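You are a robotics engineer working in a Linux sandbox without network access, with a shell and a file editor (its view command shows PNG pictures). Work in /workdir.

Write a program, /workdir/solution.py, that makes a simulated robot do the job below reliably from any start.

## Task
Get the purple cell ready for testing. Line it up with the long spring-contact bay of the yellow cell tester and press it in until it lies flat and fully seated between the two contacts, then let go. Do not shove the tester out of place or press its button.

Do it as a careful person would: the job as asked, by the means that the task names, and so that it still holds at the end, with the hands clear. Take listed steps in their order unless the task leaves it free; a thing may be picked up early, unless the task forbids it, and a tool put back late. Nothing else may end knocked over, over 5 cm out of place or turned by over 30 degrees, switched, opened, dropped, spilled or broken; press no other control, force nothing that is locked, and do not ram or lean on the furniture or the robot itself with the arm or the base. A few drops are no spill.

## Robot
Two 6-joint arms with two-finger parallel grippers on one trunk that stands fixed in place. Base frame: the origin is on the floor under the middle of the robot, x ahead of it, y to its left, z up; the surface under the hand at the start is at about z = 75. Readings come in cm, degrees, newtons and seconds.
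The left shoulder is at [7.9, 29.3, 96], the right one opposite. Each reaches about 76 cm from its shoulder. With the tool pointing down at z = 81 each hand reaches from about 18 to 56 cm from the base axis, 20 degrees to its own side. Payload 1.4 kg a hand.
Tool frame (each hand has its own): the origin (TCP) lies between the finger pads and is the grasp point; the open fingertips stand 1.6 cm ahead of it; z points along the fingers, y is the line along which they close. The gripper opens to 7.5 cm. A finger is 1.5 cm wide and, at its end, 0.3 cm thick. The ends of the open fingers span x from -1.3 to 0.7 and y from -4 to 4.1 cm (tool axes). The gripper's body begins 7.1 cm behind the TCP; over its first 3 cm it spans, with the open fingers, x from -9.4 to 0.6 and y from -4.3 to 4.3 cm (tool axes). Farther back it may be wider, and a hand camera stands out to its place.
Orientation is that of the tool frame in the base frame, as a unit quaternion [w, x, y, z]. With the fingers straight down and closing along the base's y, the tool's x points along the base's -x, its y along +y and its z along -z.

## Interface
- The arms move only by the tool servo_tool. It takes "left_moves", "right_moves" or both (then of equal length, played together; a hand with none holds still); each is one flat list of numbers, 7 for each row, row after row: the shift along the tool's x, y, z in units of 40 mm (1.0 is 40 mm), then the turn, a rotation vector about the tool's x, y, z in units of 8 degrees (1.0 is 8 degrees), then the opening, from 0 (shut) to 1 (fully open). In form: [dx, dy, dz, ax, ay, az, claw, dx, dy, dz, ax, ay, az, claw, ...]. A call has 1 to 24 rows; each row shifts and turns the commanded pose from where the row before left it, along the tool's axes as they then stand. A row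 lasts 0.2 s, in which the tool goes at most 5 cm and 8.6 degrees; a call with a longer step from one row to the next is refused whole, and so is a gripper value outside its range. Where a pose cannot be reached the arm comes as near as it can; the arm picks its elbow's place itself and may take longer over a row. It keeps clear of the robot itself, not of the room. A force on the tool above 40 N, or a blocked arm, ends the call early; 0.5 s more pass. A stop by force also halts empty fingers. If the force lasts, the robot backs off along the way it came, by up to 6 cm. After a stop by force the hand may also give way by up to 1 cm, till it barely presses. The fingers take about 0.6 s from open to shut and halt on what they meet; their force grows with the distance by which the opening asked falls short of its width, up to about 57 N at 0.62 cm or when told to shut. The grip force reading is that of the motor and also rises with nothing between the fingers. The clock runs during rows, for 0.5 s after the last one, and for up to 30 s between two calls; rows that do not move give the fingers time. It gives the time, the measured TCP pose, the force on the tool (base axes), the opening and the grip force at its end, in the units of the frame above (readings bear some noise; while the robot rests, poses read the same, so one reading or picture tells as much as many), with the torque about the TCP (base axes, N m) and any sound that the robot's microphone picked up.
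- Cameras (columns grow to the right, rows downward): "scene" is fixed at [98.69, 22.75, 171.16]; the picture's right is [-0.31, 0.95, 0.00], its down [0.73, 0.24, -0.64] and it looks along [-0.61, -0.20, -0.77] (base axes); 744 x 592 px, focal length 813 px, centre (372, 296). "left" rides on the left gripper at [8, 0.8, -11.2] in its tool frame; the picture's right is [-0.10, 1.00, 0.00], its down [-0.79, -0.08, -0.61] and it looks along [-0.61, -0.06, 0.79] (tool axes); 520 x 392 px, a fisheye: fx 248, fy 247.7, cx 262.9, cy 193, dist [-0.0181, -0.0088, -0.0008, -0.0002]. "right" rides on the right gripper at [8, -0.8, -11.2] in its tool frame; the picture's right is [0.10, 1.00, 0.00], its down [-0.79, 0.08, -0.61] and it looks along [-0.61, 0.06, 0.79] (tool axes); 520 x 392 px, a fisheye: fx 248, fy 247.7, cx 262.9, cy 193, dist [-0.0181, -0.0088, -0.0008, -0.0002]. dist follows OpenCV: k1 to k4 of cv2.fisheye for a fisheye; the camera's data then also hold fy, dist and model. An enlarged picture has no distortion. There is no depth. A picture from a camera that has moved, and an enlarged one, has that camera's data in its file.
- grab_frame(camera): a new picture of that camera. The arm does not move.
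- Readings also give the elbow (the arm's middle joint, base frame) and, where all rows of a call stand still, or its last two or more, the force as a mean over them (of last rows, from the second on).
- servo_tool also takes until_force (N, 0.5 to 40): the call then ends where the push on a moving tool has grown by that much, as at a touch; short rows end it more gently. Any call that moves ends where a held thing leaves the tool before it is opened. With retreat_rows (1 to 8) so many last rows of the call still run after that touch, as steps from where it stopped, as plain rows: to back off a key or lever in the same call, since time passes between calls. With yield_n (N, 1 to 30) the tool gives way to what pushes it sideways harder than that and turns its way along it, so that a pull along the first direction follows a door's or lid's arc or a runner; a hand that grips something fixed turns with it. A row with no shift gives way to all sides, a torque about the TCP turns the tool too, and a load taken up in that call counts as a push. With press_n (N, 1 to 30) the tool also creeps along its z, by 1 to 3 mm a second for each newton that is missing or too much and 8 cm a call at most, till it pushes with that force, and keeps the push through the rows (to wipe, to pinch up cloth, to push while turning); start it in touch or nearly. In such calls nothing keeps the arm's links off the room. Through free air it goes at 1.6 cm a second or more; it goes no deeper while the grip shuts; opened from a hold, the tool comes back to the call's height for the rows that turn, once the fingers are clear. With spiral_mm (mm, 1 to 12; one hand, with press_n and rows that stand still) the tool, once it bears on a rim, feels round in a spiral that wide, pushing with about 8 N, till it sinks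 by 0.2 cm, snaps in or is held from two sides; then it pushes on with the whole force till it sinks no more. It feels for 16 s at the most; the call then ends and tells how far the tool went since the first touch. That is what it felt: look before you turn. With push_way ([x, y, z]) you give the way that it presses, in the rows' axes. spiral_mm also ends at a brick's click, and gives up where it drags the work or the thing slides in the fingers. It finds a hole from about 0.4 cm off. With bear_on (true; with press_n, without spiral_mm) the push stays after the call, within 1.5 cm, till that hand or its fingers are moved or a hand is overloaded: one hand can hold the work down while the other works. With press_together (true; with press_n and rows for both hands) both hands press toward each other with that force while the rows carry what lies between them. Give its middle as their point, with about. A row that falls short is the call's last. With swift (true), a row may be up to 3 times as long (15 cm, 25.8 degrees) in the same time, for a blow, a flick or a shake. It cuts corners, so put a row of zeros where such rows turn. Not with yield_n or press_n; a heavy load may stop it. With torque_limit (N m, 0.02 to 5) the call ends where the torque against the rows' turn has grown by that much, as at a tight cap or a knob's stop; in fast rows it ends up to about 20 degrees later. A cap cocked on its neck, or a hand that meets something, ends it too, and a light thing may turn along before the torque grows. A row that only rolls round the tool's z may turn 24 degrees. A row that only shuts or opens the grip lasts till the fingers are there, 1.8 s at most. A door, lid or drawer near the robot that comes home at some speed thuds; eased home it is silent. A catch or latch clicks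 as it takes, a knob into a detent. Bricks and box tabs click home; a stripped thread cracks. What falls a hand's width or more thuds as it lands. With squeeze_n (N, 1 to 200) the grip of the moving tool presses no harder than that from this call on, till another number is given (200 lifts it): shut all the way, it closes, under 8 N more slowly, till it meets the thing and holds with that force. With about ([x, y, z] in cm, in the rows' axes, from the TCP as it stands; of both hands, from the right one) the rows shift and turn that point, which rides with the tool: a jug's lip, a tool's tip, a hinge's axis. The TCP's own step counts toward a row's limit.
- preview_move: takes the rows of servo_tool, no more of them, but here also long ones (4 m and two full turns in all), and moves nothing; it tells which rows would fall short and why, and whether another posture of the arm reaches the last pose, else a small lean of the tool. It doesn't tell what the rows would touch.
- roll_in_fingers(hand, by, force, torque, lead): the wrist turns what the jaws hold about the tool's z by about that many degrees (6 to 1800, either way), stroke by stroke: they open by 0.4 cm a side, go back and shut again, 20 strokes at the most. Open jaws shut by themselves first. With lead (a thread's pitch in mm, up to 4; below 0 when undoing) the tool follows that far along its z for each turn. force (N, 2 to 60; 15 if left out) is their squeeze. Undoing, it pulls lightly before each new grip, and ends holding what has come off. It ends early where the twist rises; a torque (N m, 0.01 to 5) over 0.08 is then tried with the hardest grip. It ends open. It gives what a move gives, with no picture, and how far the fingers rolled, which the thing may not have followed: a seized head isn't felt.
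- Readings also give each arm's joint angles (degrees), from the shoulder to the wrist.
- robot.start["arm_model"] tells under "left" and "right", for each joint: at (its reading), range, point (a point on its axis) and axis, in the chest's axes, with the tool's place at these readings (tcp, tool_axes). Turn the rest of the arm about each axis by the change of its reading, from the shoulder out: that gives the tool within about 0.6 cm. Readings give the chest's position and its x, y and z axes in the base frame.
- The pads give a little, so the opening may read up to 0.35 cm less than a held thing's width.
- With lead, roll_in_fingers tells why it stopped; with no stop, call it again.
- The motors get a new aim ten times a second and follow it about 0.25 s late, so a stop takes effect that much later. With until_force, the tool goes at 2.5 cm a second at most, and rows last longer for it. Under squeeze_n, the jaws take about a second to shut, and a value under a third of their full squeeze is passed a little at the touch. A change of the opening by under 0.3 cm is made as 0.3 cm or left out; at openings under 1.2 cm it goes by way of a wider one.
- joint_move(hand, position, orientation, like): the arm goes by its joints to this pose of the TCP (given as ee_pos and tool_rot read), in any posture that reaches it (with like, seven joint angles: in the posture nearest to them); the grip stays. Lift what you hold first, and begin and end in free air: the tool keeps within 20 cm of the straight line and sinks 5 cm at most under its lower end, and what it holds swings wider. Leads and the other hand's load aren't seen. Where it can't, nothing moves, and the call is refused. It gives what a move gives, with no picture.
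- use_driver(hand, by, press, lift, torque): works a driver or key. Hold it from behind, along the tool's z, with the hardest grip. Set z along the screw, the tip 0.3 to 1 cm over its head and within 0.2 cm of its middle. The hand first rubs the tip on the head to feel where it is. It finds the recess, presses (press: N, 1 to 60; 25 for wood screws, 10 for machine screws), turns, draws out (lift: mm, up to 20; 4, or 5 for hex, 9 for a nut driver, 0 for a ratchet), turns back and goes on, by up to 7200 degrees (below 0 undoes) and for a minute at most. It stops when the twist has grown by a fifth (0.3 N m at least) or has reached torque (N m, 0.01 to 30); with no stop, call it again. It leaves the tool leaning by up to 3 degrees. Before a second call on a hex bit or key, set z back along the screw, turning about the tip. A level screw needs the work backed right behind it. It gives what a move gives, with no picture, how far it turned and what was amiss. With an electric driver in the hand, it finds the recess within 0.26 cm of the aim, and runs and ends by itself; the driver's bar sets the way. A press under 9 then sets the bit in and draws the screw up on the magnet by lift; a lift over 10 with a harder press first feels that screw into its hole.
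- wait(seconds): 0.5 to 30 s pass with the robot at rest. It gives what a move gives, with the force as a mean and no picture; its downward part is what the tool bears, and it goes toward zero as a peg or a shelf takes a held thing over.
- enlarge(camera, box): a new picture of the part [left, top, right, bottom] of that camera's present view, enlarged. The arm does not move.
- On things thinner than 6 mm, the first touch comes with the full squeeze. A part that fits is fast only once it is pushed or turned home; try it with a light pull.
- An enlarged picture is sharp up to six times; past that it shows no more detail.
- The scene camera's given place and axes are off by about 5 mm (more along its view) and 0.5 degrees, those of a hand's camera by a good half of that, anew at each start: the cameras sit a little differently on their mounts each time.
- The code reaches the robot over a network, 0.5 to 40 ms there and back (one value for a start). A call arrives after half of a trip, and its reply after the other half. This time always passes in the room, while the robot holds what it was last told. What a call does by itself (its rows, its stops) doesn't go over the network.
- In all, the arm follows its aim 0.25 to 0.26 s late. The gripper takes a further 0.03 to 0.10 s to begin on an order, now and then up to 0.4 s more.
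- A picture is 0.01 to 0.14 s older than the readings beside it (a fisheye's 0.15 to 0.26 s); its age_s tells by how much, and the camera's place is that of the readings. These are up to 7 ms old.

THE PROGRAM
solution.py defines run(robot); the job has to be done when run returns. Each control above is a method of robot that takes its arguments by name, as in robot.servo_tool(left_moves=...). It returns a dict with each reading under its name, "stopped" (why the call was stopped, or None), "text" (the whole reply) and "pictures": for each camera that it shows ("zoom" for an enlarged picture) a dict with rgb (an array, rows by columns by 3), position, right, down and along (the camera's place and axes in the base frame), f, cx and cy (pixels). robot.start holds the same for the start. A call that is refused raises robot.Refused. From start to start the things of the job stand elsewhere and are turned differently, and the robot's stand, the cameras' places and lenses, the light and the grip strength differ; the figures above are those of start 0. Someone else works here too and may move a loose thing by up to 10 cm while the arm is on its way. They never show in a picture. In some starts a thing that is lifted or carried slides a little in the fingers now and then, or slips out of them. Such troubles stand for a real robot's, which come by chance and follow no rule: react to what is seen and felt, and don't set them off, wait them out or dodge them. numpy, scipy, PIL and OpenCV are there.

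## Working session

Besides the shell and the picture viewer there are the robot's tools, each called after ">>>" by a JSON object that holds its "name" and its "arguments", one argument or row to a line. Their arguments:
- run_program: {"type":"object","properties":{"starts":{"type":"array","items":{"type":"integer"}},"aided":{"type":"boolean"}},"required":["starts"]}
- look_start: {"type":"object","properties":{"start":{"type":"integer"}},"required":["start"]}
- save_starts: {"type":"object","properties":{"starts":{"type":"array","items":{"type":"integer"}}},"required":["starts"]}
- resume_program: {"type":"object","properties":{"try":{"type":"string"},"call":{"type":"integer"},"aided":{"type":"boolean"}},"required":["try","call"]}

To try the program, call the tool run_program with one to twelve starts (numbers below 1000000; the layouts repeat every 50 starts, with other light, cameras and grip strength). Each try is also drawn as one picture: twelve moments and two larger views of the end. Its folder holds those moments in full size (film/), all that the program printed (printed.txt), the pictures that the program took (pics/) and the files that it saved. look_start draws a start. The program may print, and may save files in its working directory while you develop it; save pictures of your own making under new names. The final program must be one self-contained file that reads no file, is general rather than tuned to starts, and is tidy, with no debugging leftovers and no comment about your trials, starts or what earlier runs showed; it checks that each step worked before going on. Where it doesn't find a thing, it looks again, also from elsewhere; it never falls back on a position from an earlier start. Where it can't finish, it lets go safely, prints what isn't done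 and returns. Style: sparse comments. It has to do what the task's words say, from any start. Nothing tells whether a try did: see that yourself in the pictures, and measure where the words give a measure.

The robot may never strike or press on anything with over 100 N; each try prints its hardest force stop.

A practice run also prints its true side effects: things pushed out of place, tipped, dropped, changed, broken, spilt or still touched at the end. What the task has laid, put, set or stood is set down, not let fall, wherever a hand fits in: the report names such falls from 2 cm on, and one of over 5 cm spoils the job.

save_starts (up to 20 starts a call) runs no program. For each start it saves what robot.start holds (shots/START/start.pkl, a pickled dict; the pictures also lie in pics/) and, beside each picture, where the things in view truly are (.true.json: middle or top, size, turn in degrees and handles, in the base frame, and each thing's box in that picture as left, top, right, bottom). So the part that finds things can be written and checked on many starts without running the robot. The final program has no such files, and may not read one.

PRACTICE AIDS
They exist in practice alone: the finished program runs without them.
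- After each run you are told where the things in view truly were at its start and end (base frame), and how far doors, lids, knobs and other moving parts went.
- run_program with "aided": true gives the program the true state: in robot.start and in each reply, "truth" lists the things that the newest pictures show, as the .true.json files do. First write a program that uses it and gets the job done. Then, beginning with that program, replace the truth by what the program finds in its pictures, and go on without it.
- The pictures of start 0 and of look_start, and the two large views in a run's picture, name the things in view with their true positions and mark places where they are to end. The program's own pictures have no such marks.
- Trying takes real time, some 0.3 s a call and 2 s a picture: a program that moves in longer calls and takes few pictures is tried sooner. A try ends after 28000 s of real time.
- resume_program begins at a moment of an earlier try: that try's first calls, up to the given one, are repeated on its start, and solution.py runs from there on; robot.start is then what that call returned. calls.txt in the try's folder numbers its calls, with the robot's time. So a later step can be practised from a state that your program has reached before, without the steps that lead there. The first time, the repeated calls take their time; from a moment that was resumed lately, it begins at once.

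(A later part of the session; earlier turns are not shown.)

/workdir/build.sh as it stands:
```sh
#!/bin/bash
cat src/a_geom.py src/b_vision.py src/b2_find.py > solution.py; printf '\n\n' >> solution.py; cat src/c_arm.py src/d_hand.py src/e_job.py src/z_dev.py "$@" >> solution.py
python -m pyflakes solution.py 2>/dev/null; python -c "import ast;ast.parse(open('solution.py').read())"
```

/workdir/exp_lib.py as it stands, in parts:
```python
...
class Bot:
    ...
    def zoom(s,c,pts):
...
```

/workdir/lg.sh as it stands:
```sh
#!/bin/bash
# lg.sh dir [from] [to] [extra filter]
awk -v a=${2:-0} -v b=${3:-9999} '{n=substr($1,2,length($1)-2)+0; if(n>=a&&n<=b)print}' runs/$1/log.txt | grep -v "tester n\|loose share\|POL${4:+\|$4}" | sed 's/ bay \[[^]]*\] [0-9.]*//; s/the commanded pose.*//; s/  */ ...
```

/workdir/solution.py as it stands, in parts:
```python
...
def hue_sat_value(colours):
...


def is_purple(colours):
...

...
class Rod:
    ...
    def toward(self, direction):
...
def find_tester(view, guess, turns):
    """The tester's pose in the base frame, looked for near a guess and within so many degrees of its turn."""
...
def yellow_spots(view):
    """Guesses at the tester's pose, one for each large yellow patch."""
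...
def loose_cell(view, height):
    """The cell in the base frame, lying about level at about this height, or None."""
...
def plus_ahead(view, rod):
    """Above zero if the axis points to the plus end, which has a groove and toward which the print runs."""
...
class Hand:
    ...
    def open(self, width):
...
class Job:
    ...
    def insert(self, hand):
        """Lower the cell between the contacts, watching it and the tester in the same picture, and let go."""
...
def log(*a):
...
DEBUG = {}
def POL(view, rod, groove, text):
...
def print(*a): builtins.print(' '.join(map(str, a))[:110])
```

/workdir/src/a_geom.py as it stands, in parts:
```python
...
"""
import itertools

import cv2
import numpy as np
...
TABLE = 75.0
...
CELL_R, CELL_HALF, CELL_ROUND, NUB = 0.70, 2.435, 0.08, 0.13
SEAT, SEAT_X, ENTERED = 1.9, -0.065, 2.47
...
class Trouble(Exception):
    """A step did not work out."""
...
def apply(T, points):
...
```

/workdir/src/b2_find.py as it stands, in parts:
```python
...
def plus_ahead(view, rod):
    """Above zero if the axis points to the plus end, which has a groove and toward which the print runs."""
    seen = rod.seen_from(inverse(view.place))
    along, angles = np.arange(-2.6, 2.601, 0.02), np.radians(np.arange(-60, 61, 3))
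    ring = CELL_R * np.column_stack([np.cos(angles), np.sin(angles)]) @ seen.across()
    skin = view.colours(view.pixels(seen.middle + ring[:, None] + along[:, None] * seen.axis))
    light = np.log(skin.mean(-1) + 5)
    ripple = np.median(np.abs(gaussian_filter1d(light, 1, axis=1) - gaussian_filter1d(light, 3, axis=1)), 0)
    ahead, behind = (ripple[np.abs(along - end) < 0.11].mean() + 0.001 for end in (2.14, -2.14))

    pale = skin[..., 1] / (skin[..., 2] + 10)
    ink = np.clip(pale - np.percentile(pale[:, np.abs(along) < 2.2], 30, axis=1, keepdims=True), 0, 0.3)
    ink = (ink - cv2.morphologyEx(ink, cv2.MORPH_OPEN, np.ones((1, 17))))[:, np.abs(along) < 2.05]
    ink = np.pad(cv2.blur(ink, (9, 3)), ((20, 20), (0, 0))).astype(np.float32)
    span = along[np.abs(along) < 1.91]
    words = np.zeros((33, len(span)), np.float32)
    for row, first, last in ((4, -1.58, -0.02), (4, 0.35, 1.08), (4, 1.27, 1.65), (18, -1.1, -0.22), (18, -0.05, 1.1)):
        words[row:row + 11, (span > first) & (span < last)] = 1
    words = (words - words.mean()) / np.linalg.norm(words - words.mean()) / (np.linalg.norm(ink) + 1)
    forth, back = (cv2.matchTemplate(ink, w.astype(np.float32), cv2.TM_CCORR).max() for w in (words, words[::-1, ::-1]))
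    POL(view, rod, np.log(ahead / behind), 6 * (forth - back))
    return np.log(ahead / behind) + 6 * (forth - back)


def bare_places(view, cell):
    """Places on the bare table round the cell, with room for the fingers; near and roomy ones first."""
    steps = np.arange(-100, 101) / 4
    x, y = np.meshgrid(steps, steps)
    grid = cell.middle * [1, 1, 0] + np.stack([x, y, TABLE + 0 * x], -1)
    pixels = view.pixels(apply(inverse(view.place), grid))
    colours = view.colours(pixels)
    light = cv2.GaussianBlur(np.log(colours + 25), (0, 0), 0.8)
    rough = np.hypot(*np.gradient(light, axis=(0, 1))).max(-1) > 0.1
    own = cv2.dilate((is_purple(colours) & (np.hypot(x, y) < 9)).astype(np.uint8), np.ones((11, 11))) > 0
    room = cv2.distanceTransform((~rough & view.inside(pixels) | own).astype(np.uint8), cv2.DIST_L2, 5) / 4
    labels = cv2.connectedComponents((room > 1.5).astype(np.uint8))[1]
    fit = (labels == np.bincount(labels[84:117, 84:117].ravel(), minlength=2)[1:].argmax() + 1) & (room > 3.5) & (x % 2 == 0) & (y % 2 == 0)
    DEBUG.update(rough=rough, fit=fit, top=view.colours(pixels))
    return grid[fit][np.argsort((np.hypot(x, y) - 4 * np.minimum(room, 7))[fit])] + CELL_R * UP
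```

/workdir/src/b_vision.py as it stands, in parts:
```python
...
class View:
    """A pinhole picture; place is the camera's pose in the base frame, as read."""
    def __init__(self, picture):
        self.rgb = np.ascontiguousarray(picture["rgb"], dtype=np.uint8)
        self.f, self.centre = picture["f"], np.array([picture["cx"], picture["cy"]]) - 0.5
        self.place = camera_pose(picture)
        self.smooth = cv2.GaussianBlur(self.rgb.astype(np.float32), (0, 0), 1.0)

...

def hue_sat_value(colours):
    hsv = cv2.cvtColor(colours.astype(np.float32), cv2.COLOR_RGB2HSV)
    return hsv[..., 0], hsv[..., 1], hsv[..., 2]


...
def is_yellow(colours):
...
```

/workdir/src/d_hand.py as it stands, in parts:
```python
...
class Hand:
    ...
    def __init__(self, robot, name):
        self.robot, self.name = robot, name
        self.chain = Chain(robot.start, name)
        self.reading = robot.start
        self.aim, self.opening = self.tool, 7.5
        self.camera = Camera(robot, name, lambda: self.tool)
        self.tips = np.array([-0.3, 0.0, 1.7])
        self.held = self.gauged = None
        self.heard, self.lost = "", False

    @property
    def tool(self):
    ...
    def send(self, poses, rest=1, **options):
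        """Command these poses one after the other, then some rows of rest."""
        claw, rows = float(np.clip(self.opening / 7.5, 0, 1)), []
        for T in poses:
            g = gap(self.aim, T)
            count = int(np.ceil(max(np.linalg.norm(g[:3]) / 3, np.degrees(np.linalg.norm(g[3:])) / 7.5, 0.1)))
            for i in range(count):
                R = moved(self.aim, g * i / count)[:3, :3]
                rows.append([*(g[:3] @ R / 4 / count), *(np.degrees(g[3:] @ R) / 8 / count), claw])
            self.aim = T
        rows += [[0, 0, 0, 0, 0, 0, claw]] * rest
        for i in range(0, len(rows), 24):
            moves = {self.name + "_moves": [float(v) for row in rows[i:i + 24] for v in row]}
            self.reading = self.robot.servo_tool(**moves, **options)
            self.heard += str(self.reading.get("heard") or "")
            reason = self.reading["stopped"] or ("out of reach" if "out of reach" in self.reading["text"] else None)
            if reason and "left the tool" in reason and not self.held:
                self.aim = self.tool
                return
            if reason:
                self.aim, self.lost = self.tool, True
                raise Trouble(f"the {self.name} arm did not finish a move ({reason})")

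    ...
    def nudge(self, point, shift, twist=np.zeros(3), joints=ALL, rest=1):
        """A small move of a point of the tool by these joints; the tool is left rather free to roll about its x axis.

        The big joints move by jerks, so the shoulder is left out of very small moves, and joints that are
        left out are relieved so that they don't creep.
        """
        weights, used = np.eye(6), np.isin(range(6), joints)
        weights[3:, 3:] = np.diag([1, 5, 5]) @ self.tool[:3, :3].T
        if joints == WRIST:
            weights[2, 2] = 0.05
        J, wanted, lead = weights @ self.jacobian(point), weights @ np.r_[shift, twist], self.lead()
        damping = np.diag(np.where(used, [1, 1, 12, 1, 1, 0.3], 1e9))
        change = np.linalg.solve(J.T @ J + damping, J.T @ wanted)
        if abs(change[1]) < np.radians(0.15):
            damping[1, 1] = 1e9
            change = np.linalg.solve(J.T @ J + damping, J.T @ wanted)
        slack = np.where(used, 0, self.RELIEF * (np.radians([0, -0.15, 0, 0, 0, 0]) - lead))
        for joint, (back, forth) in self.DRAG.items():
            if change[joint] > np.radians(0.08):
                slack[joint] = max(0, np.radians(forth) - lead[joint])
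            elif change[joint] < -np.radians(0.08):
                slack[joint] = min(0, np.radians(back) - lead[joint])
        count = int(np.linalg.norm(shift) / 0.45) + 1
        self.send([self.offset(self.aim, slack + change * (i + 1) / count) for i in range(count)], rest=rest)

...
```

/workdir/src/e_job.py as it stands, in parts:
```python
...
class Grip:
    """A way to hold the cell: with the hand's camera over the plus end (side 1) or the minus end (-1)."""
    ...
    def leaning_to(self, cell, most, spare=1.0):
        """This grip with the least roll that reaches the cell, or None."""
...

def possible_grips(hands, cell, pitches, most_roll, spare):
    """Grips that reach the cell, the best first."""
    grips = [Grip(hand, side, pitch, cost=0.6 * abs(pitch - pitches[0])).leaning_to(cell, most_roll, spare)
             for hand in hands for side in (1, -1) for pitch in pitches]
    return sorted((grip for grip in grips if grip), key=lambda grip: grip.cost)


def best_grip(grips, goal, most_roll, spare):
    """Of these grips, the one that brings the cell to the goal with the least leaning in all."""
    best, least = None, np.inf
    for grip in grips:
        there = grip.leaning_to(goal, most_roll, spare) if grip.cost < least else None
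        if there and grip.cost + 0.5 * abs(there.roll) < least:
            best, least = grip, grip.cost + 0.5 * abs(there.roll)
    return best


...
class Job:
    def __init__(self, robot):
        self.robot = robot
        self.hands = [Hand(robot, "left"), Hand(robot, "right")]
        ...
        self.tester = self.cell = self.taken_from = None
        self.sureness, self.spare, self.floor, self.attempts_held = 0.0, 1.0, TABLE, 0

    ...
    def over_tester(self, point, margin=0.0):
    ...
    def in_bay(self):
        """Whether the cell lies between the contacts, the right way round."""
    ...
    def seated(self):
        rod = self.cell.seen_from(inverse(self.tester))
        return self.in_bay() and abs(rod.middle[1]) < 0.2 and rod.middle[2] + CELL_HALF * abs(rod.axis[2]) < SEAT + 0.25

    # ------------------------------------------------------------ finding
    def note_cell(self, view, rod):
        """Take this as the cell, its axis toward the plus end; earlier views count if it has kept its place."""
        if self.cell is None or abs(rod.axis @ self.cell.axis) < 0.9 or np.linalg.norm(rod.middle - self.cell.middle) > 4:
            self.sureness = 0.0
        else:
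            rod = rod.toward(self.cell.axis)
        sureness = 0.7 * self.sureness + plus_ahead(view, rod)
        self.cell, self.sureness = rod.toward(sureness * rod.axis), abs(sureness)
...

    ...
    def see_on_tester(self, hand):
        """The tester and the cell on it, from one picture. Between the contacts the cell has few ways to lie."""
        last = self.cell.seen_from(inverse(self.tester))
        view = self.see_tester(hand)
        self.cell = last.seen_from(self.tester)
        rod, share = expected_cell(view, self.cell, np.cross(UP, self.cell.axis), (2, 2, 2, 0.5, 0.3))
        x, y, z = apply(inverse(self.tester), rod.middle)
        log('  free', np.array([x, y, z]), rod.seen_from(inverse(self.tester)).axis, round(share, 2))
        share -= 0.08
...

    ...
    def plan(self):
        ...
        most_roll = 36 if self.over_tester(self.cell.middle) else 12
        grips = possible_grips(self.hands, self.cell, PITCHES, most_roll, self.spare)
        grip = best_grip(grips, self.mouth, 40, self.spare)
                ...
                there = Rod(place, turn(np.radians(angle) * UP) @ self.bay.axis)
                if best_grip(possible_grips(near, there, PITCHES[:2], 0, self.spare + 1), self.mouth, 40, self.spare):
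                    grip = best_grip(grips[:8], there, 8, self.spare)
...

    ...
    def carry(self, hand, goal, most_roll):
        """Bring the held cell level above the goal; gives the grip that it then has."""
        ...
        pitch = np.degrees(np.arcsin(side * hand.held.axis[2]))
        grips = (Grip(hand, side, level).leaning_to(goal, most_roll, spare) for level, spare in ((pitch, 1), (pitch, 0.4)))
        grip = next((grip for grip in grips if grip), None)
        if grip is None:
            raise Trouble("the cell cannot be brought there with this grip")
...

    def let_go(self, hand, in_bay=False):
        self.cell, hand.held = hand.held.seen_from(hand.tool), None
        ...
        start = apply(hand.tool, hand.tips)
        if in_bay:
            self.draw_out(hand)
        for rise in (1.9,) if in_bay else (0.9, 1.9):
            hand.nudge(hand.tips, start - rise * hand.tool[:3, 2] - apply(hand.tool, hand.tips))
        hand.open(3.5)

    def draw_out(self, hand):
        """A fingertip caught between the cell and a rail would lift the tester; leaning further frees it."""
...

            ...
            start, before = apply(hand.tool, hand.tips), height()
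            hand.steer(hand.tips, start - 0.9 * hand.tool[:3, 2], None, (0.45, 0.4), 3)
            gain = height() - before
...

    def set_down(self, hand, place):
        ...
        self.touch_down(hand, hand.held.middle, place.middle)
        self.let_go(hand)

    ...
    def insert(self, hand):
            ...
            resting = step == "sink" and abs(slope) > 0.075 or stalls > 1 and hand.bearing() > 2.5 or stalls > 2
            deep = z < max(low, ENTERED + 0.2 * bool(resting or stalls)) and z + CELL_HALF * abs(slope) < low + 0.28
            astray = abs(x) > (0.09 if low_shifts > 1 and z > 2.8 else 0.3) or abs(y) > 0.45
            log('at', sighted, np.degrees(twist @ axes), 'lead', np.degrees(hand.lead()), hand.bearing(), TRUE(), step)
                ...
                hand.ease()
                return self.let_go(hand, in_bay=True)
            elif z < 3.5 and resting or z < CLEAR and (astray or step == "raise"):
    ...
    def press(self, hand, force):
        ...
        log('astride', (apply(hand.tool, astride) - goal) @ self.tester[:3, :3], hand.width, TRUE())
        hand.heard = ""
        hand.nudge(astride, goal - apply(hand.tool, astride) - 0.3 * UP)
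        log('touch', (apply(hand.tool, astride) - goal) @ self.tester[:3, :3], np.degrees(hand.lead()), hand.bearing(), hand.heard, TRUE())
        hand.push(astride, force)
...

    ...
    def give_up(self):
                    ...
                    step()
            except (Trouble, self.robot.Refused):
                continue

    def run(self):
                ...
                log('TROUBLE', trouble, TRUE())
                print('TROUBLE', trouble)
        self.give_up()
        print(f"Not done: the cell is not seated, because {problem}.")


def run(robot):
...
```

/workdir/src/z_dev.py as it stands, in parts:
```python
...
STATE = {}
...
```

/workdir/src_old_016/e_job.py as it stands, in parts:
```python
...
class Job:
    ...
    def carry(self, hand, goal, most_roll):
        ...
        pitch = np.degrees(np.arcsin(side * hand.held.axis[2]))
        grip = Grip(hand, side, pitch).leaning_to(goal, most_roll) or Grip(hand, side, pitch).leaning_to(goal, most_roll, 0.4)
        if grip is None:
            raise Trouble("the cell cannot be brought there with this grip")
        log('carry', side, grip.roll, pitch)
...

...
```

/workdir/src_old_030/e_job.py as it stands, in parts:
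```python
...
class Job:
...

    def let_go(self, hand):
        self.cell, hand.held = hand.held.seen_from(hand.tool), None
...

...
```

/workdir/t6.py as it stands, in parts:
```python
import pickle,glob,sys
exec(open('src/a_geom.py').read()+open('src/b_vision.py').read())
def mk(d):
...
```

View /workdir/pics/m.png

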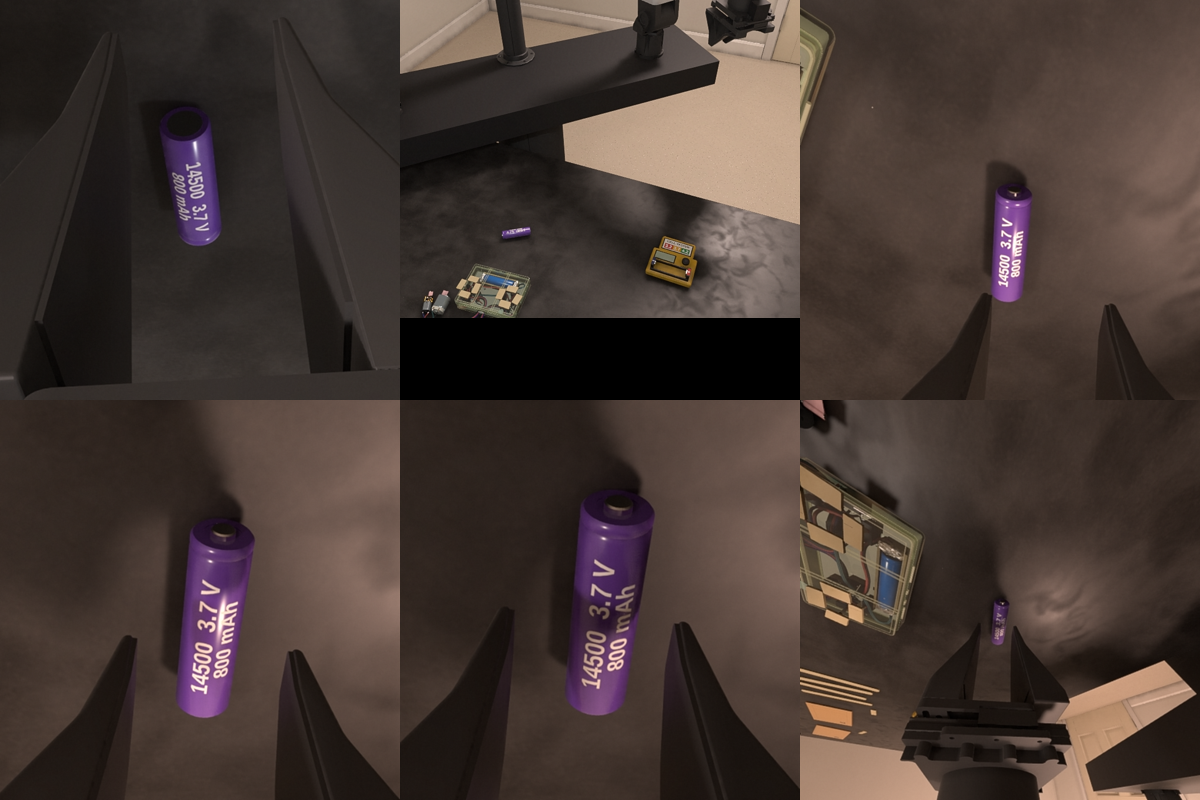

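```bash
cd /workdir; ls runs/033_start81/pics/*zoom.png | head -9 | xargs -n1 basename | tr '\n' ' '; cat > /tmp/m.py <<'E'
import sys,json,glob,numpy as np,cv2
sys.path.insert(0,'/workdir')
import solution as s
from PIL import Image
def load(f):
    j=json.load(open(f[:-4]+'.json')); j['rgb']=np.array(Image.open(f).convert('RGB')); return j
fs=sys.argv[1:]
S=Image.new('RGB',(400*len(fs),800))
for k,f in enumerate(fs):
    j=load(f); sm=cv2.GaussianBlur(j['rgb'].astype(np.float32),(0,0),1)
    m=s.is_purple(sm); h,sa,v=s.hue_sat_value(sm)
    wide=(h>235)&(h<330)&(sa>.3)&(sa*v>10)
    print(f,'hue pct',np.percentile(h[wide],[1,5,25,50,75,95,99]).round(),m.sum(),wide.sum())
    o=np.zeros_like(j['rgb']); o[wide]=(255,0,0); o[m]=255
    for r,im in enumerate((j['rgb'],o)):
        i=Image.fromarray(im); i.thumbnail((400,400)); S.paste(i,(k*400,r*400))
S.save('/workdir/pics/m.png')
E
cat runs/033_start52/pics/030_zoom.json | head -c 600; echo; python /tmp/m.py runs/033_start52/pics/030_zoom.png runs/033_start52/pics/031_zoom.png $(ls runs/033_start81/pics/*zoom.png | sed -n 6,7p)
```

```text
001_zoom.png 002_zoom.png 003_zoom.png 004_zoom.png 011_zoom.png 013_zoom.png 014_zoom.png 017_zoom.png 018_zoom.png {"position": [36.61, -22.35, 88.99], "right": [-0.9907, 0.133, -0.0288], "down": [0.0788, 0.7325, 0.6762], "along": [0.111, 0.6676, -0.7363], "f": 981.8, "cx": 255.0, "cy": 397.2, "age_s": 0.208}
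runs/033_start52/pics/030_zoom.png hue pct [279. 280. 284. 290. 299. 317. 326.] 11334 20370
runs/033_start52/pics/031_zoom.png hue pct [283. 284. 288. 299. 313. 327. 329.] 255 726
runs/033_start81/pics/013_zoom.png hue pct [263. 263. 264. 265. 267. 268. 270.] 3554 3652
runs/033_start81/pics/014_zoom.png hue pct [261. 262. 263. 265. 271. 320. 328.] 252 333
```

View /workdir/pics/m.png

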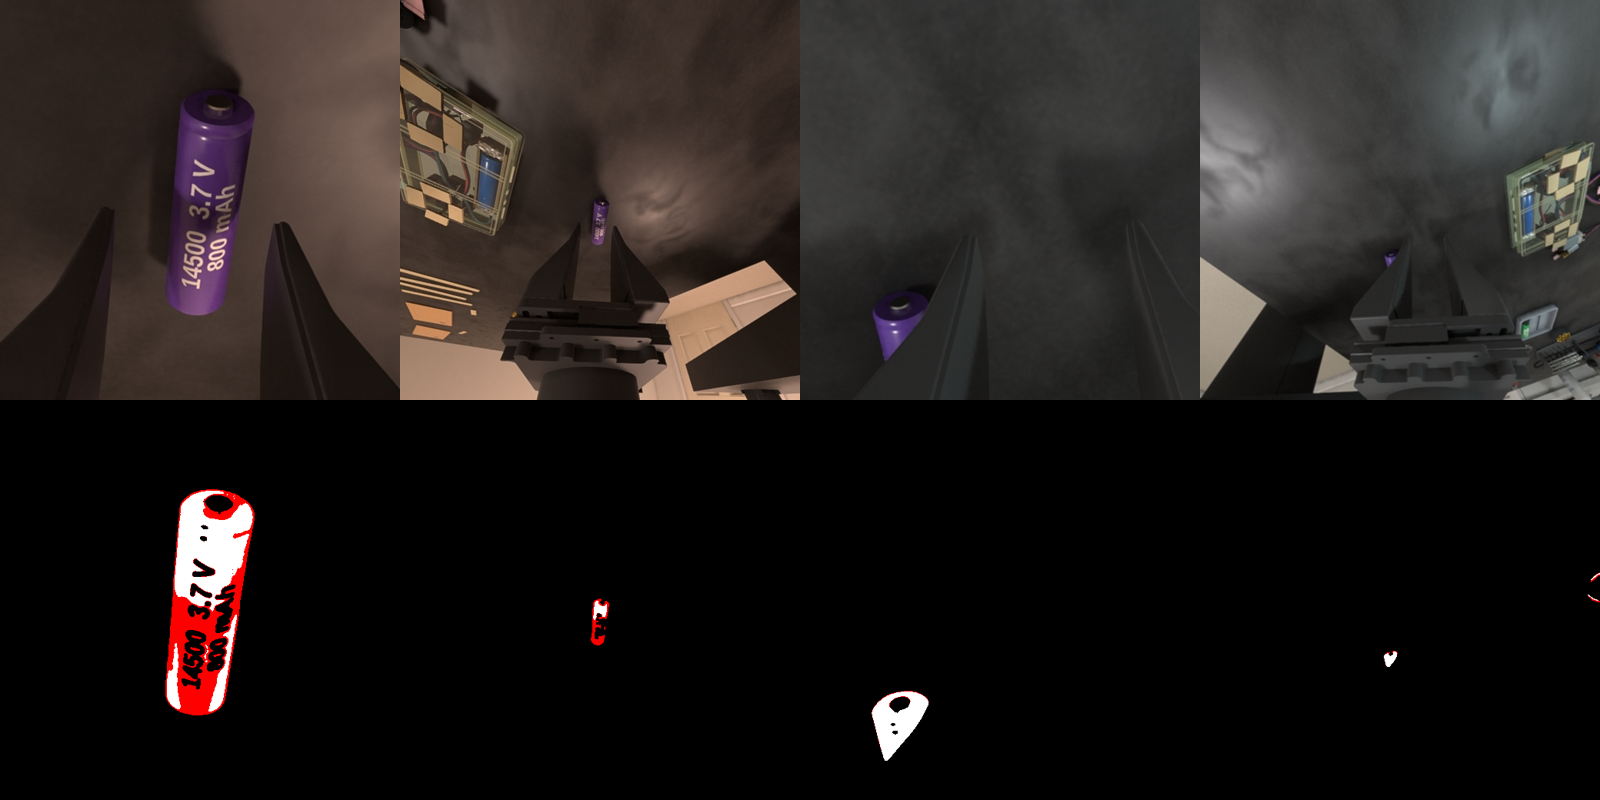

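```bash
cd /workdir; cat > hue.py <<'E'
import sys,json,glob,numpy as np,cv2
from PIL import Image
def hsv(c):
    o=cv2.cvtColor(c.astype(np.float32),cv2.COLOR_RGB2HSV); return o[...,0],o[...,1],o[...,2]
def gains(sm):
    c=sm[::4,::4].reshape(-1,3); top,low=c.max(1),c.min(1)
    g=c[(top>18)&(top<130)&(low>0.5*top)]
    if len(g)<300: return np.ones(3),len(g)
    cast=np.median(g/g.mean(1,keepdims=True),0)
    return 1/cast,len(g)
rows=[]
for d in sorted(glob.glob('runs/02[5-9]_start*')+glob.glob('runs/03[03]_start*')):
    fs=sorted(glob.glob(d+'/pics/*zoom.png')); out={}
    for f in fs[:14]+fs[14::4]:
        j=json.load(open(f[:-4]+'.json')); sm=cv2.GaussianBlur(np.array(Image.open(f).convert('RGB')).astype(np.float32),(0,0),1)
        h,s,v=hsv(sm); wide=cv2.erode(((h>238)&(h<325)&(s>.3)&(s*v>14)).astype(np.uint8),np.ones((3,3)))>0
        if wide.sum()<1500: continue
        g,n=gains(sm); h2,s2,v2=hsv(sm*g)
        y=(h>25)&(h<70)&(s>.5)&(v>45)
        cam='scene' if j['position'][2]>150 else 'hand'
        out.setdefault(cam,[]).append([g[0]/g[1],g[2]/g[1],*np.percentile(h[wide],[5,50,95]),*np.percentile(h2[wide],[5,50,95]),n,np.median(h[y]) if y.sum()>3000 else np.nan,np.median(h2[y]) if y.sum()>3000 else np.nan])
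    for cam,o in out.items(): rows.append((d[5:],cam,np.array(o)))
np.set_printoptions(precision=2,suppress=True,linewidth=200)
for cam in ('scene','hand'):
    A=np.vstack([o for _,c,o in rows if c==cam]); print(cam,len(A))
    for q in (0,1,5,50,95,99,100): print('  ',q,np.nanpercentile(A,q,axis=0))
print('spread within a run',np.median([o[:,:2].std(0) for _,c,o in rows if c=='hand'],0))
E
python hue.py 2>/dev/null
```

```text
scene 7
   0 [    0.94     0.97   252.93   255.66   258.65   254.14   256.91   259.94 23802.      43.15    44.9 ]
   1 [    0.94     0.97   252.97   255.68   258.71   254.22   256.99   259.99 23809.14    43.19    44.9 ]
   5 [    0.95     0.97   253.12   255.74   258.95   254.53   257.29   260.19 23837.7     43.37    44.91]
   50 [    0.98     1.     259.32   260.85   263.66   257.66   259.52   262.89 25941.      45.33    45.05]
   95 [    1.05     1.06   261.43   263.32   266.71   258.     259.97   263.8  26208.6     47.29    45.18]
   99 [    1.05     1.08   262.01   263.86   267.3    258.04   259.98   264.01 26215.32    47.47    45.19]
   100 [    1.05     1.09   262.15   263.99   267.44   258.05   259.99   264.07 26217.      47.51    45.2 ]
hand 861
   0 [   0.78    0.92  243.65  249.94  254.64  250.25  255.96  258.95 9853.     39.71   41.17]
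   1 [    0.89     0.94   246.04   250.5    256.09   251.14   256.4    260.54 10537.2     39.92    43.  ]
   5 [    0.92     0.96   253.43   256.87   259.93   252.88   257.68   262.07 11894.      41.14    44.25]
   50 [    0.97     1.02   258.9    263.18   269.05   255.74   260.39   265.98 12647.      43.17    45.31]
   95 [    1.04     1.08   265.4    270.78   299.57   260.42   264.36   292.29 25922.      46.92    46.27]
   99 [    1.11     1.1    267.56   273.94   309.2    262.18   266.72   300.26 26312.4     51.86    46.7 ]
   100 [    1.16     1.16   281.16   288.01   314.56   267.48   271.18   304.65 26512.      52.13    47.3 ]
spread within a run [0.02 0.01]
```

```bash
cd /workdir; python - <<'E'
p='src/b_vision.py'; s=open(p).read()
s=s.replace("self.smooth = cv2.GaussianBlur(self.rgb.astype(np.float32), (0, 0), 1.0)","self.smooth = balanced(cv2.GaussianBlur(self.rgb.astype(np.float32), (0, 0), 1.0))")
s=s.replace('''def hue_sat_value(colours):''','''def balanced(image):
    """The image without its colour cast, as judged from the dark greys of the table and the robot."""
    colours = image[::4, ::4].reshape(-1, 3)
    most, least = colours.max(1), colours.min(1)
    greys = colours[(most > 18) & (most < 130) & (least > 0.5 * most)]
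    if len(greys) < 300:
        return image
    return image / np.clip(np.median(greys / greys.mean(1, keepdims=True), 0), 0.75, 1.3)


def hue_sat_value(colours):''')
open(p,'w').write(s)
E
./build.sh; cat > wb.py <<'E'
import sys,json,glob,numpy as np
import solution as s
from PIL import Image
from multiprocessing import Pool
good=s.balanced
def one(f):
    j=json.load(open(f[:-4]+'.json')); j['rgb']=np.array(Image.open(f).convert('RGB')); out=[]
    for b in (lambda x:x, good):
        s.balanced=b; L=[]; s.log=lambda *a:L.append(a)
        v=s.View(j); assert v.smooth.dtype==np.float32
        n=share=pol=np.nan
        if s.is_yellow(v.smooth).mean()>0.04:
            for g in s.yellow_spots(v)[:1]: s.find_tester(v,g,180)
            n=max([a[1] for a in L if 'tester n' in a[0]],default=0)
        else:
            r=s.loose_cell(v,75.9)
            share=max([a[1] for a in L if 'loose' in a[0]],default=0)
            if r is not None: pol=abs(s.plus_ahead(v,r))
        out+= [n,share,pol]
    return out
if __name__=='__main__':
    fs=[]
    for d in sorted(glob.glob('runs/02[6-9]_start*')+glob.glob('runs/03[03]_start*')):
        a=sorted(glob.glob(d+'/pics/*zoom.png')); fs+=a[1:6]+a[-1:]
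    fs+=['runs/033_start52/pics/030_zoom.png']
    A=np.array(Pool(2).map(one,fs)); np.set_printoptions(precision=2,suppress=True,linewidth=200)
    for q in (0,2,5,10,50): print(q,np.nanpercentile(A,q,axis=0))
    for f,a in zip(fs,A):
        if abs(a[0]-a[3])>80 or abs(a[1]-a[4])>0.1 or abs(a[2]-a[5])>0.7: print(f[5:],a)
E
timeout 550 python wb.py 2>&1 | tail -30
```

```text
0 [ 63.     0.     0.   441.     0.     0.01]
2 [ 83.02   0.     0.22 550.6    0.     0.21]
5 [547.6    0.     0.79 598.4    0.     0.75]
10 [606.2    0.67   0.94 610.8    0.     0.96]
50 [657.     0.97   2.19 658.     0.98   2.18]
033_start52/pics/030_zoom.png [nan  0. nan nan  1.  3.]
```

```bash
cd /workdir; cat > /tmp/exp3.py <<'E'
def _run(robot):
    job = Job(robot)
    first = robot.start['truth'][0]['centre']
    def fail(hand):
        job.carry(hand, job.mouth, 44)
        raise Trouble('test: no insertion')
    if abs(STATE['bay']['top'][0] - 48.9) < 0.5:
        job.insert = fail
    else:
        spot = job.spot_cell
        job.spot_cell = lambda camera, whole: camera is not job.scene and spot(camera, whole)
        spot2 = job.spot_tester
        job.spot_tester = lambda camera, whole: camera is not job.scene and spot2(camera, whole)
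    job.run()
E
./build.sh /tmp/exp3.py
```

```text
(no output)
```

>>> {"name": "run_program", "arguments": {
  "starts": [50,87],
  "aided": true
}}

```text
start 50: the program ran to its end; ended at 176 s after 163 calls; force stops 0; side effects: none; picture: runs/034_start50/film.png
truly, at the start (base frame, cm): lithium cell middle [40.3, -1.7, 75.7], turned 11.0 degrees; tester bay top [48.9, 7.7, 76.2], turned 45.0 degrees; left pad reverse key middle [42.6, -17.0, 77.5], slid to -0.0 (shut 0.0, open 0.2); right pad reverse key middle [38.4, -22.2, 77.5], slid to -0.0 (shut 0.0, open 0.2); lithium cell middle [39.4, -18.6, 75.9], turned -129.0 degrees; left pad inner key middle [42.7, -18.9, 77.5], slid to -0.0 (shut 0.0, open 0.2); remote control lid middle [41.0, -19.8, 77.0], turned to -0.0 degrees (shut 0.0, open 125.0); left pad outer key middle [44.6, -16.8, 77.5], slid to -0.0 (shut 0.0, open 0.2); right pad inner key middle [40.2, -22.1, 77.5], slid to -0.0 (shut 0.0, open 0.2); right pad outer key middle [38.6, -24.0, 77.5], slid to -0.0 (shut 0.0, open 0.2); left pad forward key middle [44.6, -18.8, 77.5], slid to -0.0 (shut 0.0, open 0.2); remote control middle [41.1, -20.0, 76.0], turned -129.0 degrees; right pad forward key middle [40.5, -24.0, 77.5], slid to -0.0 (shut 0.0, open 0.2); near small motor flag middle [39.5, -27.8, 75.8], turned to -0.0 degrees (shut 0.0, open 360.0); near small motor middle [39.9, -28.1, 75.8], turned 53.0 degrees; near gear motor flag middle [36.9, -29.2, 75.5], turned to 0.0 degrees (shut 0.0, open 360.0)
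truly, at the end (base frame, cm): lithium cell middle [40.4, -1.7, 75.7], turned 11.0 degrees; tester bay top [48.9, 7.7, 76.2], turned 45.0 degrees; cell tester middle [47.0, 9.5, 76.2], turned 45.0 degrees; test button middle [48.5, 10.9, 76.5], slid to -0.0 (shut 0.0, open 0.2); left pad reverse key middle [42.6, -17.0, 77.5], slid to -0.0 (shut 0.0, open 0.2); left pad outer key middle [44.6, -16.8, 77.5], slid to -0.0 (shut 0.0, open 0.2); left pad inner key middle [42.7, -18.9, 77.5], slid to -0.0 (shut 0.0, open 0.2); lithium cell middle [22.0, -38.2, 76.1], turned -134.0 degrees; lithium cell middle [39.4, -18.6, 75.9], turned -129.0 degrees; left pad forward key middle [44.6, -18.8, 77.5], slid to -0.0 (shut 0.0, open 0.2); remote control lid middle [41.0, -19.8, 77.0], turned to -0.0 degrees (shut 0.0, open 125.0); cell tray middle [23.7, -40.0, 75.7], turned -135.0 degrees; remote control middle [41.1, -20.0, 76.0], turned -129.0 degrees; right pad reverse key middle [38.4, -22.2, 77.5], slid to -0.0 (shut 0.0, open 0.2); right pad inner key middle [40.2, -22.1, 77.5], slid to -0.0 (shut 0.0, open 0.2); craft stick middle [58.3, -3.9, 75.1], turned -132.0 degrees
truly, parts that move: left pad reverse key slides from 0 (shut) to 2 (open) mm: -0 at the start, -0 to -0 on the way, -0 at the end; right pad reverse key slides from 0 (shut) to 2 (open) mm: -0 at the start, -0 to -0 on the way, -0 at the end; left pad inner key slides from 0 (shut) to 2 (open) mm: -0 at the start, -0 to -0 on the way, -0 at the end; remote control lid turns from 0 (shut) to 125 (open) degrees: -0 at the start, -0 to -0 on the way, -0 at the end; left pad outer key slides from 0 (shut) to 2 (open) mm: -0 at the start, -0 to -0 on the way, -0 at the end; right pad inner key slides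 from 0 (shut) to 2 (open) mm: -0 at the start, -0 to -0 on the way, -0 at the end; right pad outer key slides from 0 (shut) to 2 (open) mm: -0 at the start, -0 to -0 on the way, -0 at the end; left pad forward key slides from 0 (shut) to 2 (open) mm: -0 at the start, -0 to -0 on the way, -0 at the end
TROUBLE test: no insertion
TROUBLE test: no insertion
TROUBLE test: no insertion
TROUBLE test: no insertion
TROUBLE test: no insertion
TROUBLE test: no insertion
TROUBLE test: no insertion
TROUBLE test: no insertion
TROUBLE test: no insertion
Not done: the cell is not seated, because test: no insertion.
TRUE [-12.66  -0.64   0.7 ] yaw 11.0 bay [48.9, 7.7] 45.0 top 76.2

start 87: the program ran to its end; ended at 76 s after 64 calls; force stops 0; side effects: none; picture: runs/034_start87/film.png
truly, at the start (base frame, cm): lithium cell middle [38.5, -6.9, 75.7], turned -8.0 degrees; tester bay top [52.4, 4.2, 76.2], turned 45.0 degrees; right pad reverse key middle [41.9, -25.7, 77.5], slid to -0.0 (shut 0.0, open 0.2); left pad reverse key middle [46.1, -20.5, 77.5], slid to -0.0 (shut 0.0, open 0.2); lithium cell middle [43.0, -22.1, 75.9], turned -129.0 degrees; remote control lid middle [44.6, -23.4, 77.0], turned to -0.0 degrees (shut 0.0, open 125.0); right pad inner key middle [43.8, -25.7, 77.5], slid to -0.0 (shut 0.0, open 0.2); left pad inner key middle [46.2, -22.4, 77.5], slid to -0.0 (shut 0.0, open 0.2); right pad outer key middle [42.1, -27.5, 77.5], slid to -0.0 (shut 0.0, open 0.2); left pad outer key middle [48.1, -20.4, 77.5], slid to -0.0 (shut 0.0, open 0.2); cell tester middle [50.6, 6.0, 76.2], turned 45.0 degrees; test button middle [52.0, 7.4, 76.5], slid to -0.0 (shut 0.0, open 0.2); right pad forward key middle [44.0, -27.5,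 77.5], slid to -0.0 (shut 0.0, open 0.2); remote control middle [44.6, -23.5, 76.0], turned -129.0 degrees; left pad forward key middle [48.2, -22.3, 77.5], slid to -0.0 (shut 0.0, open 0.2); near small motor flag middle [43.0, -31.3, 75.8], turned to -0.0 degrees (shut 0.0, open 360.0)
truly, at the end (base frame, cm): lithium cell middle [52.2, 4.4, 76.9], turned 45.0 degrees; tester bay top [52.2, 4.4, 76.2], turned 45.0 degrees; test button middle [51.8, 7.6, 76.5], slid to -0.0 (shut 0.0, open 0.2); cell tester middle [50.3, 6.3, 76.2], turned 45.0 degrees; craft stick offcut middle [65.5, 5.5, 75.1], turned -35.0 degrees; craft stick middle [61.9, -7.4, 75.1], turned -132.0 degrees; lithium cell middle [25.5, -41.8, 76.1], turned -134.0 degrees; craft stick middle [64.3, -6.0, 75.1], turned -125.0 degrees; craft stick middle [67.6, -1.7, 75.1], turned -127.0 degrees; cell tray middle [27.2, -43.5, 75.7], turned -135.0 degrees; spare motor middle [15.9, -45.6, 75.8], turned -75.0 degrees; near gear motor flag middle [40.4, -32.7, 75.5], turned to 0.0 degrees (shut 0.0, open 360.0); right pad outer key middle [42.1, -27.5, 77.5], slid to -0.0 (shut 0.0, open 0.2); right pad reverse key middle [41.9, -25.7, 77.5], slid to -0.0 (shut 0.0, open 0.2); near gear motor middle [42.5, -33.5, 75.5], turned 71.0 degrees; right pad forward key middle [44.0, -27.5, 77.5], slid to -0.0 (shut 0.0, open 0.2)
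truly, parts that move: right pad reverse key slides from 0 (shut) to 2 (open) mm: -0 at the start, -0 to -0 on the way, -0 at the end; left pad reverse key slides from 0 (shut) to 2 (open) mm: -0 at the start, -0 to -0 on the way, -0 at the end; remote control lid turns from 0 (shut) to 125 (open) degrees: -0 at the start, -0 to -0 on the way, -0 at the end; right pad inner key slides from 0 (shut) to 2 (open) mm: -0 at the start, -0 to -0 on the way, -0 at the end; left pad inner key slides from 0 (shut) to 2 (open) mm: -0 at the start, -0 to -0 on the way, -0 at the end; right pad outer key slides from 0 (shut) to 2 (open) mm: -0 at the start, -0 to -0 on the way, -0 at the end; left pad outer key slides from 0 (shut) to 2 (open) mm: -0 at the start, -0 to -0 on the way, -0 at the end; test button slides from 0 (shut) to 2 (open) mm: -0 at the start, -0 to -0 on the way, -0 at the end
The cell is seated in the tester.
TRUE [0.  0.  1.9] yaw 45.0 bay [52.2, 4.4] 45.0 top 76.2
```

```bash
cd /workdir; cat runs/034_start50/printed.txt; grep "plan\|TROUBLE\|shut" runs/034_start50/log.txt | cut -c1-130; tail -4 runs/034_start50/trace.txt | sed 's/  */ /g; s/gap.*F / F /' | cut -c1-170; ./lg.sh 034_start87 0 22 | cut -c1-120
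```

```text
TROUBLE test: no insertion
TROUBLE test: no insertion
TROUBLE test: no insertion
TROUBLE test: no insertion
TROUBLE test: no insertion
TROUBLE test: no insertion
TROUBLE test: no insertion
TROUBLE test: no insertion
TROUBLE test: no insertion
Not done: the cell is not seated, because test: no insertion.
TRUE [-12.66  -0.64   0.7 ] yaw 11.0 bay [48.9, 7.7] 45.0 top 76.2
[3] plan left -1 0 -6 None
[25] shut 1.31 [ 0.02 -0.04  0.13] TRUE [-12.66  -0.49   0.7 ] yaw 10.0 bay [48.9, 7.7] 45.0 top 76.2
[31] TROUBLE test: no insertion TRUE [-1.91 -0.07  5.2 ] yaw 46.0 bay [48.9, 7.7] 45.0 top 76.2
[35] TROUBLE test: no insertion TRUE [-1.84 -0.14  5.2 ] yaw 46.0 bay [48.9, 7.7] 45.0 top 76.2
[39] TROUBLE test: no insertion TRUE [-1.84 -0.14  5.2 ] yaw 46.0 bay [48.9, 7.7] 45.0 top 76.2
[59] plan left -1 0 -6 None
[79] shut 1.31 [-0.14  0.15  0.02] TRUE [-12.45  -0.28   0.7 ] yaw 10.0 bay [48.9, 7.7] 45.0 top 76.2
[85] TROUBLE test: no insertion TRUE [-1.98 -0.    5.4 ] yaw 46.0 bay [48.9, 7.7] 45.0 top 76.2
[89] TROUBLE test: no insertion TRUE [-1.98 -0.    5.4 ] yaw 46.0 bay [48.9, 7.7] 45.0 top 76.2
[93] TROUBLE test: no insertion TRUE [-1.91 -0.07  5.4 ] yaw 46.0 bay [48.9, 7.7] 45.0 top 76.2
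[112] plan left -1 0 -6 None
[132] shut 1.31 [-0.17  0.12  0.03] TRUE [-12.52  -0.35   0.7 ] yaw 11.0 bay [48.9, 7.7] 45.0 top 76.2
[138] TROUBLE test: no insertion TRUE [-1.91  0.07  5.3 ] yaw 47.0 bay [48.9, 7.7] 45.0 top 76.2
[142] TROUBLE test: no insertion TRUE [-1.91  0.07  5.3 ] yaw 47.0 bay [48.9, 7.7] 45.0 top 76.2
[146] TROUBLE test: no insertion TRUE [-1.91  0.07  5.3 ] yaw 47.0 bay [48.9, 7.7] 45.0 top 76.2
[160] l t 170.7 aim [40.17 -1.3 78.52]  F [-0.2, 0.2, -2.4] w 2.09 TRUE [-12.66 -0.64 0.7 ] yaw 11.0 bay [48.9, 7.7] 45.0 top 76.2
[161] l t 172.1 aim [40.21 -1.49 79.66]  F [2.1, -0.1, -2.2] w 2.09 TRUE [-12.66 -0.64 0.7 ] yaw 11.0 bay [48.9, 7.7] 45.0 top 76.2
[162] l t 173.4 aim [40.21 -1.49 79.66]  F [3.2, -3.8, -1.3] w 3.5 TRUE [-12.66 -0.64 0.7 ] yaw 11.0 bay [48.9, 7.7] 45.0 top 76.2
[163] l t 176.3 aim [38.33 0.24 89.68]  F [1.0, -0.3, -1.1] w 3.5 TRUE [-12.66 -0.64 0.7 ] yaw 11.0 bay [48.9, 7.7] 45.0 top 76.2
[8] tester [52.77 3.73 75. ] [ 0.73 0.68 -0. ]
[9] cell [38.34 -6.82 75.49] [ 0.99 -0.17 -0. ] 2.6
[9] plan left -1 0 -6 None
[12] cell [39.05 -6.63 75.74] [ 0.99 -0.16 0.01] 2.9
[14] cell [39.06 -6.65 75.9 ] [ 0.99 -0.16 0. ] 4.7
[17] cell [39.05 -6.71 75.94] [ 0.99 -0.16 -0. ] 6.5
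[19] down [ 0.2 -0.01 0.5 ] [ 0.1 0.62 0.25 -0.24 0.37 0.19] 1.5
[20] down [0.11 0.04 0.04] [ 0.24 0.84 -0.31 0.38 0.48 0.59] 1.9
[21] down [ 0.06 0.06 -0.07] [ 0.33 0.79 0.44 -0.53 0.41 0.35] 1.7
[22] down [ 0.06 0.05 -0.08] [ 0.44 1.21 0.52 -0.93 0.5 0.47] 3.4
```

```bash
cd /workdir; python - <<'E'
import re
def edit(p,*pairs):
    s=open(p).read()
    for a,b in pairs:
        assert a in s,(p,a)
        s=s.replace(a,b)
    open(p,'w').write(s)
edit('src/a_geom.py',("import itertools\n\n",""))
edit('src/d_hand.py',
 ('        self.heard, self.lost = "", False\n','        self.lost = False\n'),
 ('            self.heard += str(self.reading.get("heard") or "")\n',''),
 ('''        """A small move of a point of the tool by these joints; the tool is left rather free to roll about its x axis.
''','''        """A small move of a point of the tool by these joints; the tool may roll about its x axis.
'''))
edit('src/b2_find.py',
 ('''    forth, back = (cv2.matchTemplate(ink, w.astype(np.float32), cv2.TM_CCORR).max() for w in (words, words[::-1, ::-1]))
''','''    forth, back = (cv2.matchTemplate(ink, pattern.astype(np.float32), cv2.TM_CCORR).max()
                   for pattern in (words, words[::-1, ::-1]))
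'''),
 ('''    fit = (labels == np.bincount(labels[84:117, 84:117].ravel(), minlength=2)[1:].argmax() + 1) & (room > 3.5) & (x % 2 == 0) & (y % 2 == 0)
    DEBUG.update(rough=rough, fit=fit, top=view.colours(pixels))
''','''    home = np.bincount(labels[(abs(x) <= 4) & (abs(y) <= 4)], minlength=2)[1:].argmax() + 1
    fit = (labels == home) & (room > 3.5) & (x % 2 == 0) & (y % 2 == 0)
'''))
edit('src/e_job.py',
 ('        hand.heard = ""\n',''),("hand.heard, ",""),
 ("self.sureness, self.spare, self.floor, self.attempts_held = 0.0, 1.0, TABLE, 0","self.sureness, self.floor, self.attempts_held = 0.0, TABLE, 0\n        self.setbacks = (Trouble, robot.Refused, ValueError, cv2.error)"),
 ("except (Trouble, self.robot.Refused)","except self.setbacks"),
 ("def possible_grips(hands, cell, pitches, most_roll, spare):","def possible_grips(hands, cell, pitches, most_roll, spare=1.0):"),
 ("def best_grip(grips, goal, most_roll, spare):","def best_grip(grips, goal, most_roll):"),
 ("grip.leaning_to(goal, most_roll, spare) if grip.cost < least","grip.leaning_to(goal, most_roll) if grip.cost < least"),
 ("0, self.spare + 1)","0, 2.0)"),(", self.spare)",")"),
 ("                print('TROUBLE', trouble)\n","                log(__import__('traceback').format_exc()) if not isinstance(trouble, Trouble) else 0\n"),
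 ('''    def let_go(self, hand, in_bay=False):''','''    def let_go(self, hand):'''),
 ('''        if in_bay:
            self.draw_out(hand)
        for rise in (1.9,) if in_bay else (0.9, 1.9):
            hand.nudge(hand.tips, start - rise * hand.tool[:3, 2] - apply(hand.tool, hand.tips))
''','''        if self.over_tester(self.cell.middle):
            self.draw_out(hand)
        else:
            hand.nudge(hand.tips, -0.9 * hand.tool[:3, 2])
        hand.nudge(hand.tips, start - 1.9 * hand.tool[:3, 2] - apply(hand.tool, hand.tips))
'''),
 ("self.let_go(hand, in_bay=True)","self.let_go(hand)"),
 ("start - 0.9 * hand.tool[:3, 2], None, (0.45, 0.4), 3)","start - hand.tool[:3, 2], None, (0.45, 0.4), 3)"),
 ('''        return self.in_bay() and abs(rod.middle[1]) < 0.2 and rod.middle[2] + CELL_HALF * abs(rod.axis[2]) < SEAT + 0.25
''','''        _, y, z = rod.middle
        return self.in_bay() and abs(y) < 0.2 and z + CELL_HALF * abs(rod.axis[2]) < SEAT + 0.25
'''),
 ('''        if self.cell is None or abs(rod.axis @ self.cell.axis) < 0.9 or np.linalg.norm(rod.middle - self.cell.middle) > 4:
            self.sureness = 0.0
        else:
            rod = rod.toward(self.cell.axis)
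''','''        last = self.cell
        if last and abs(rod.axis @ last.axis) > 0.9 and np.linalg.norm(rod.middle - last.middle) < 4:
            rod = rod.toward(last.axis)
        else:
            self.sureness = 0.0
'''),
 ('''        grips = (Grip(hand, side, level).leaning_to(goal, most_roll, spare) for level, spare in ((pitch, 1), (pitch, 0.4)))
        grip = next((grip for grip in grips if grip), None)
''','''        grip = Grip(hand, side, pitch)
        grip = grip.leaning_to(goal, most_roll) or grip.leaning_to(goal, most_roll, 0.4)
'''),
 ('''            deep = z < max(low, ENTERED + 0.2 * bool(resting or stalls)) and z + CELL_HALF * abs(slope) < low + 0.28
''','''            limit = max(low, ENTERED + 0.2) if resting or stalls else low
            deep = z < limit and z + CELL_HALF * abs(slope) < low + 0.28
'''))
E
cat > final.py <<'E'
import re
parts=[open(f'src/{n}.py').read().strip('\n') for n in ('a_geom','b_vision','b2_find','c_arm','d_hand','e_job')]
text='\n\n\n'.join(parts)+'\n'
text=''.join(l for l in text.splitlines(True) if not re.match(r'\s*(log|POL)\(',l))
open('solution.py','w').write(text)
E
python final.py; python -m pyflakes solution.py; python -m pycodestyle --max-line-length=120 solution.py 2>&1 | head; awk 'length>120{print FILENAME": "FNR": "length}' solution.py; wc solution.py; grep -n "TRUE\|DEBUG\|log(\|print\|open(" solution.py; python - <<'E'
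import ast,re
src=open('/workdir/solution.py').read(); t=ast.parse(src)
names=[n.name for n in ast.walk(t) if isinstance(n,(ast.FunctionDef,ast.ClassDef))]
names+=[x.id for n in t.body if isinstance(n,ast.Assign) for x in ast.walk(n.targets[0]) if isinstance(x,ast.Name)]
names+=list({n.attr for n in ast.walk(t) if isinstance(n,ast.Attribute) and isinstance(n.ctx,ast.Store)})
print('used once:',[n for n in names if len(re.findall(r'\b'+n+r'\b',src))<2])
loaded={n.attr for n in ast.walk(t) if isinstance(n,ast.Attribute) and isinstance(n.ctx,ast.Load)}
print('stored only:',{n.attr for n in ast.walk(t) if isinstance(n,ast.Attribute) and isinstance(n.ctx,ast.Store)}-loaded)
for f in ast.walk(t):
    if isinstance(f,ast.FunctionDef):
        st={n.id for n in ast.walk(f) if isinstance(n,ast.Name) and isinstance(n.ctx,ast.Store)}|{a.arg for a in f.args.args}
        ld={n.id for n in ast.walk(f) if isinstance(n,ast.Name) and isinstance(n.ctx,ast.Load)}
        if st-ld-{'_','self'}: print(f.name,st-ld-{'_','self'})
import builtins
glob={n.name for n in t.body if isinstance(n,(ast.FunctionDef,ast.ClassDef))}|set(names)|{'cv2','np','gaussian_filter1d','least_squares','Rotation'}|set(dir(builtins))
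allst={n.id for n in ast.walk(t) if isinstance(n,ast.Name) and isinstance(n.ctx,ast.Store)}|{n.arg for n in ast.walk(t) if isinstance(n,ast.arg)}
print('undefined',{n.id for n in ast.walk(t) if isinstance(n,ast.Name)}-glob-allst)
E
```

```text
python3.13: No module named pycodestyle
 1301  7435 61272 solution.py
451:    """Above zero if the axis points to the plus end, which has a groove and toward which the print runs."""
456:    light = np.log(skin.mean(-1) + 5)
471:    return np.log(ahead / behind) + 6 * (forth - back)
481:    light = cv2.GaussianBlur(np.log(colours + 25), (0, 0), 0.8)
669:    def open(self, width):
1074:            hand.open(2.4)
1080:                hand.open(2.0)
1117:        hand.open(2.1)
1124:        hand.open(3.5)
1201:        hand.open(0.9)
1209:        hand.open(3.5)
1268:                hand.open(2.4)
1292:                    print("The cell is seated in the tester.")
1297:        print(f"Not done: the cell is not seated, because {problem}.")
used once: ['NUB']
stored only: set()
undefined {'trouble'}
python3.13: No module named pyflakes
```

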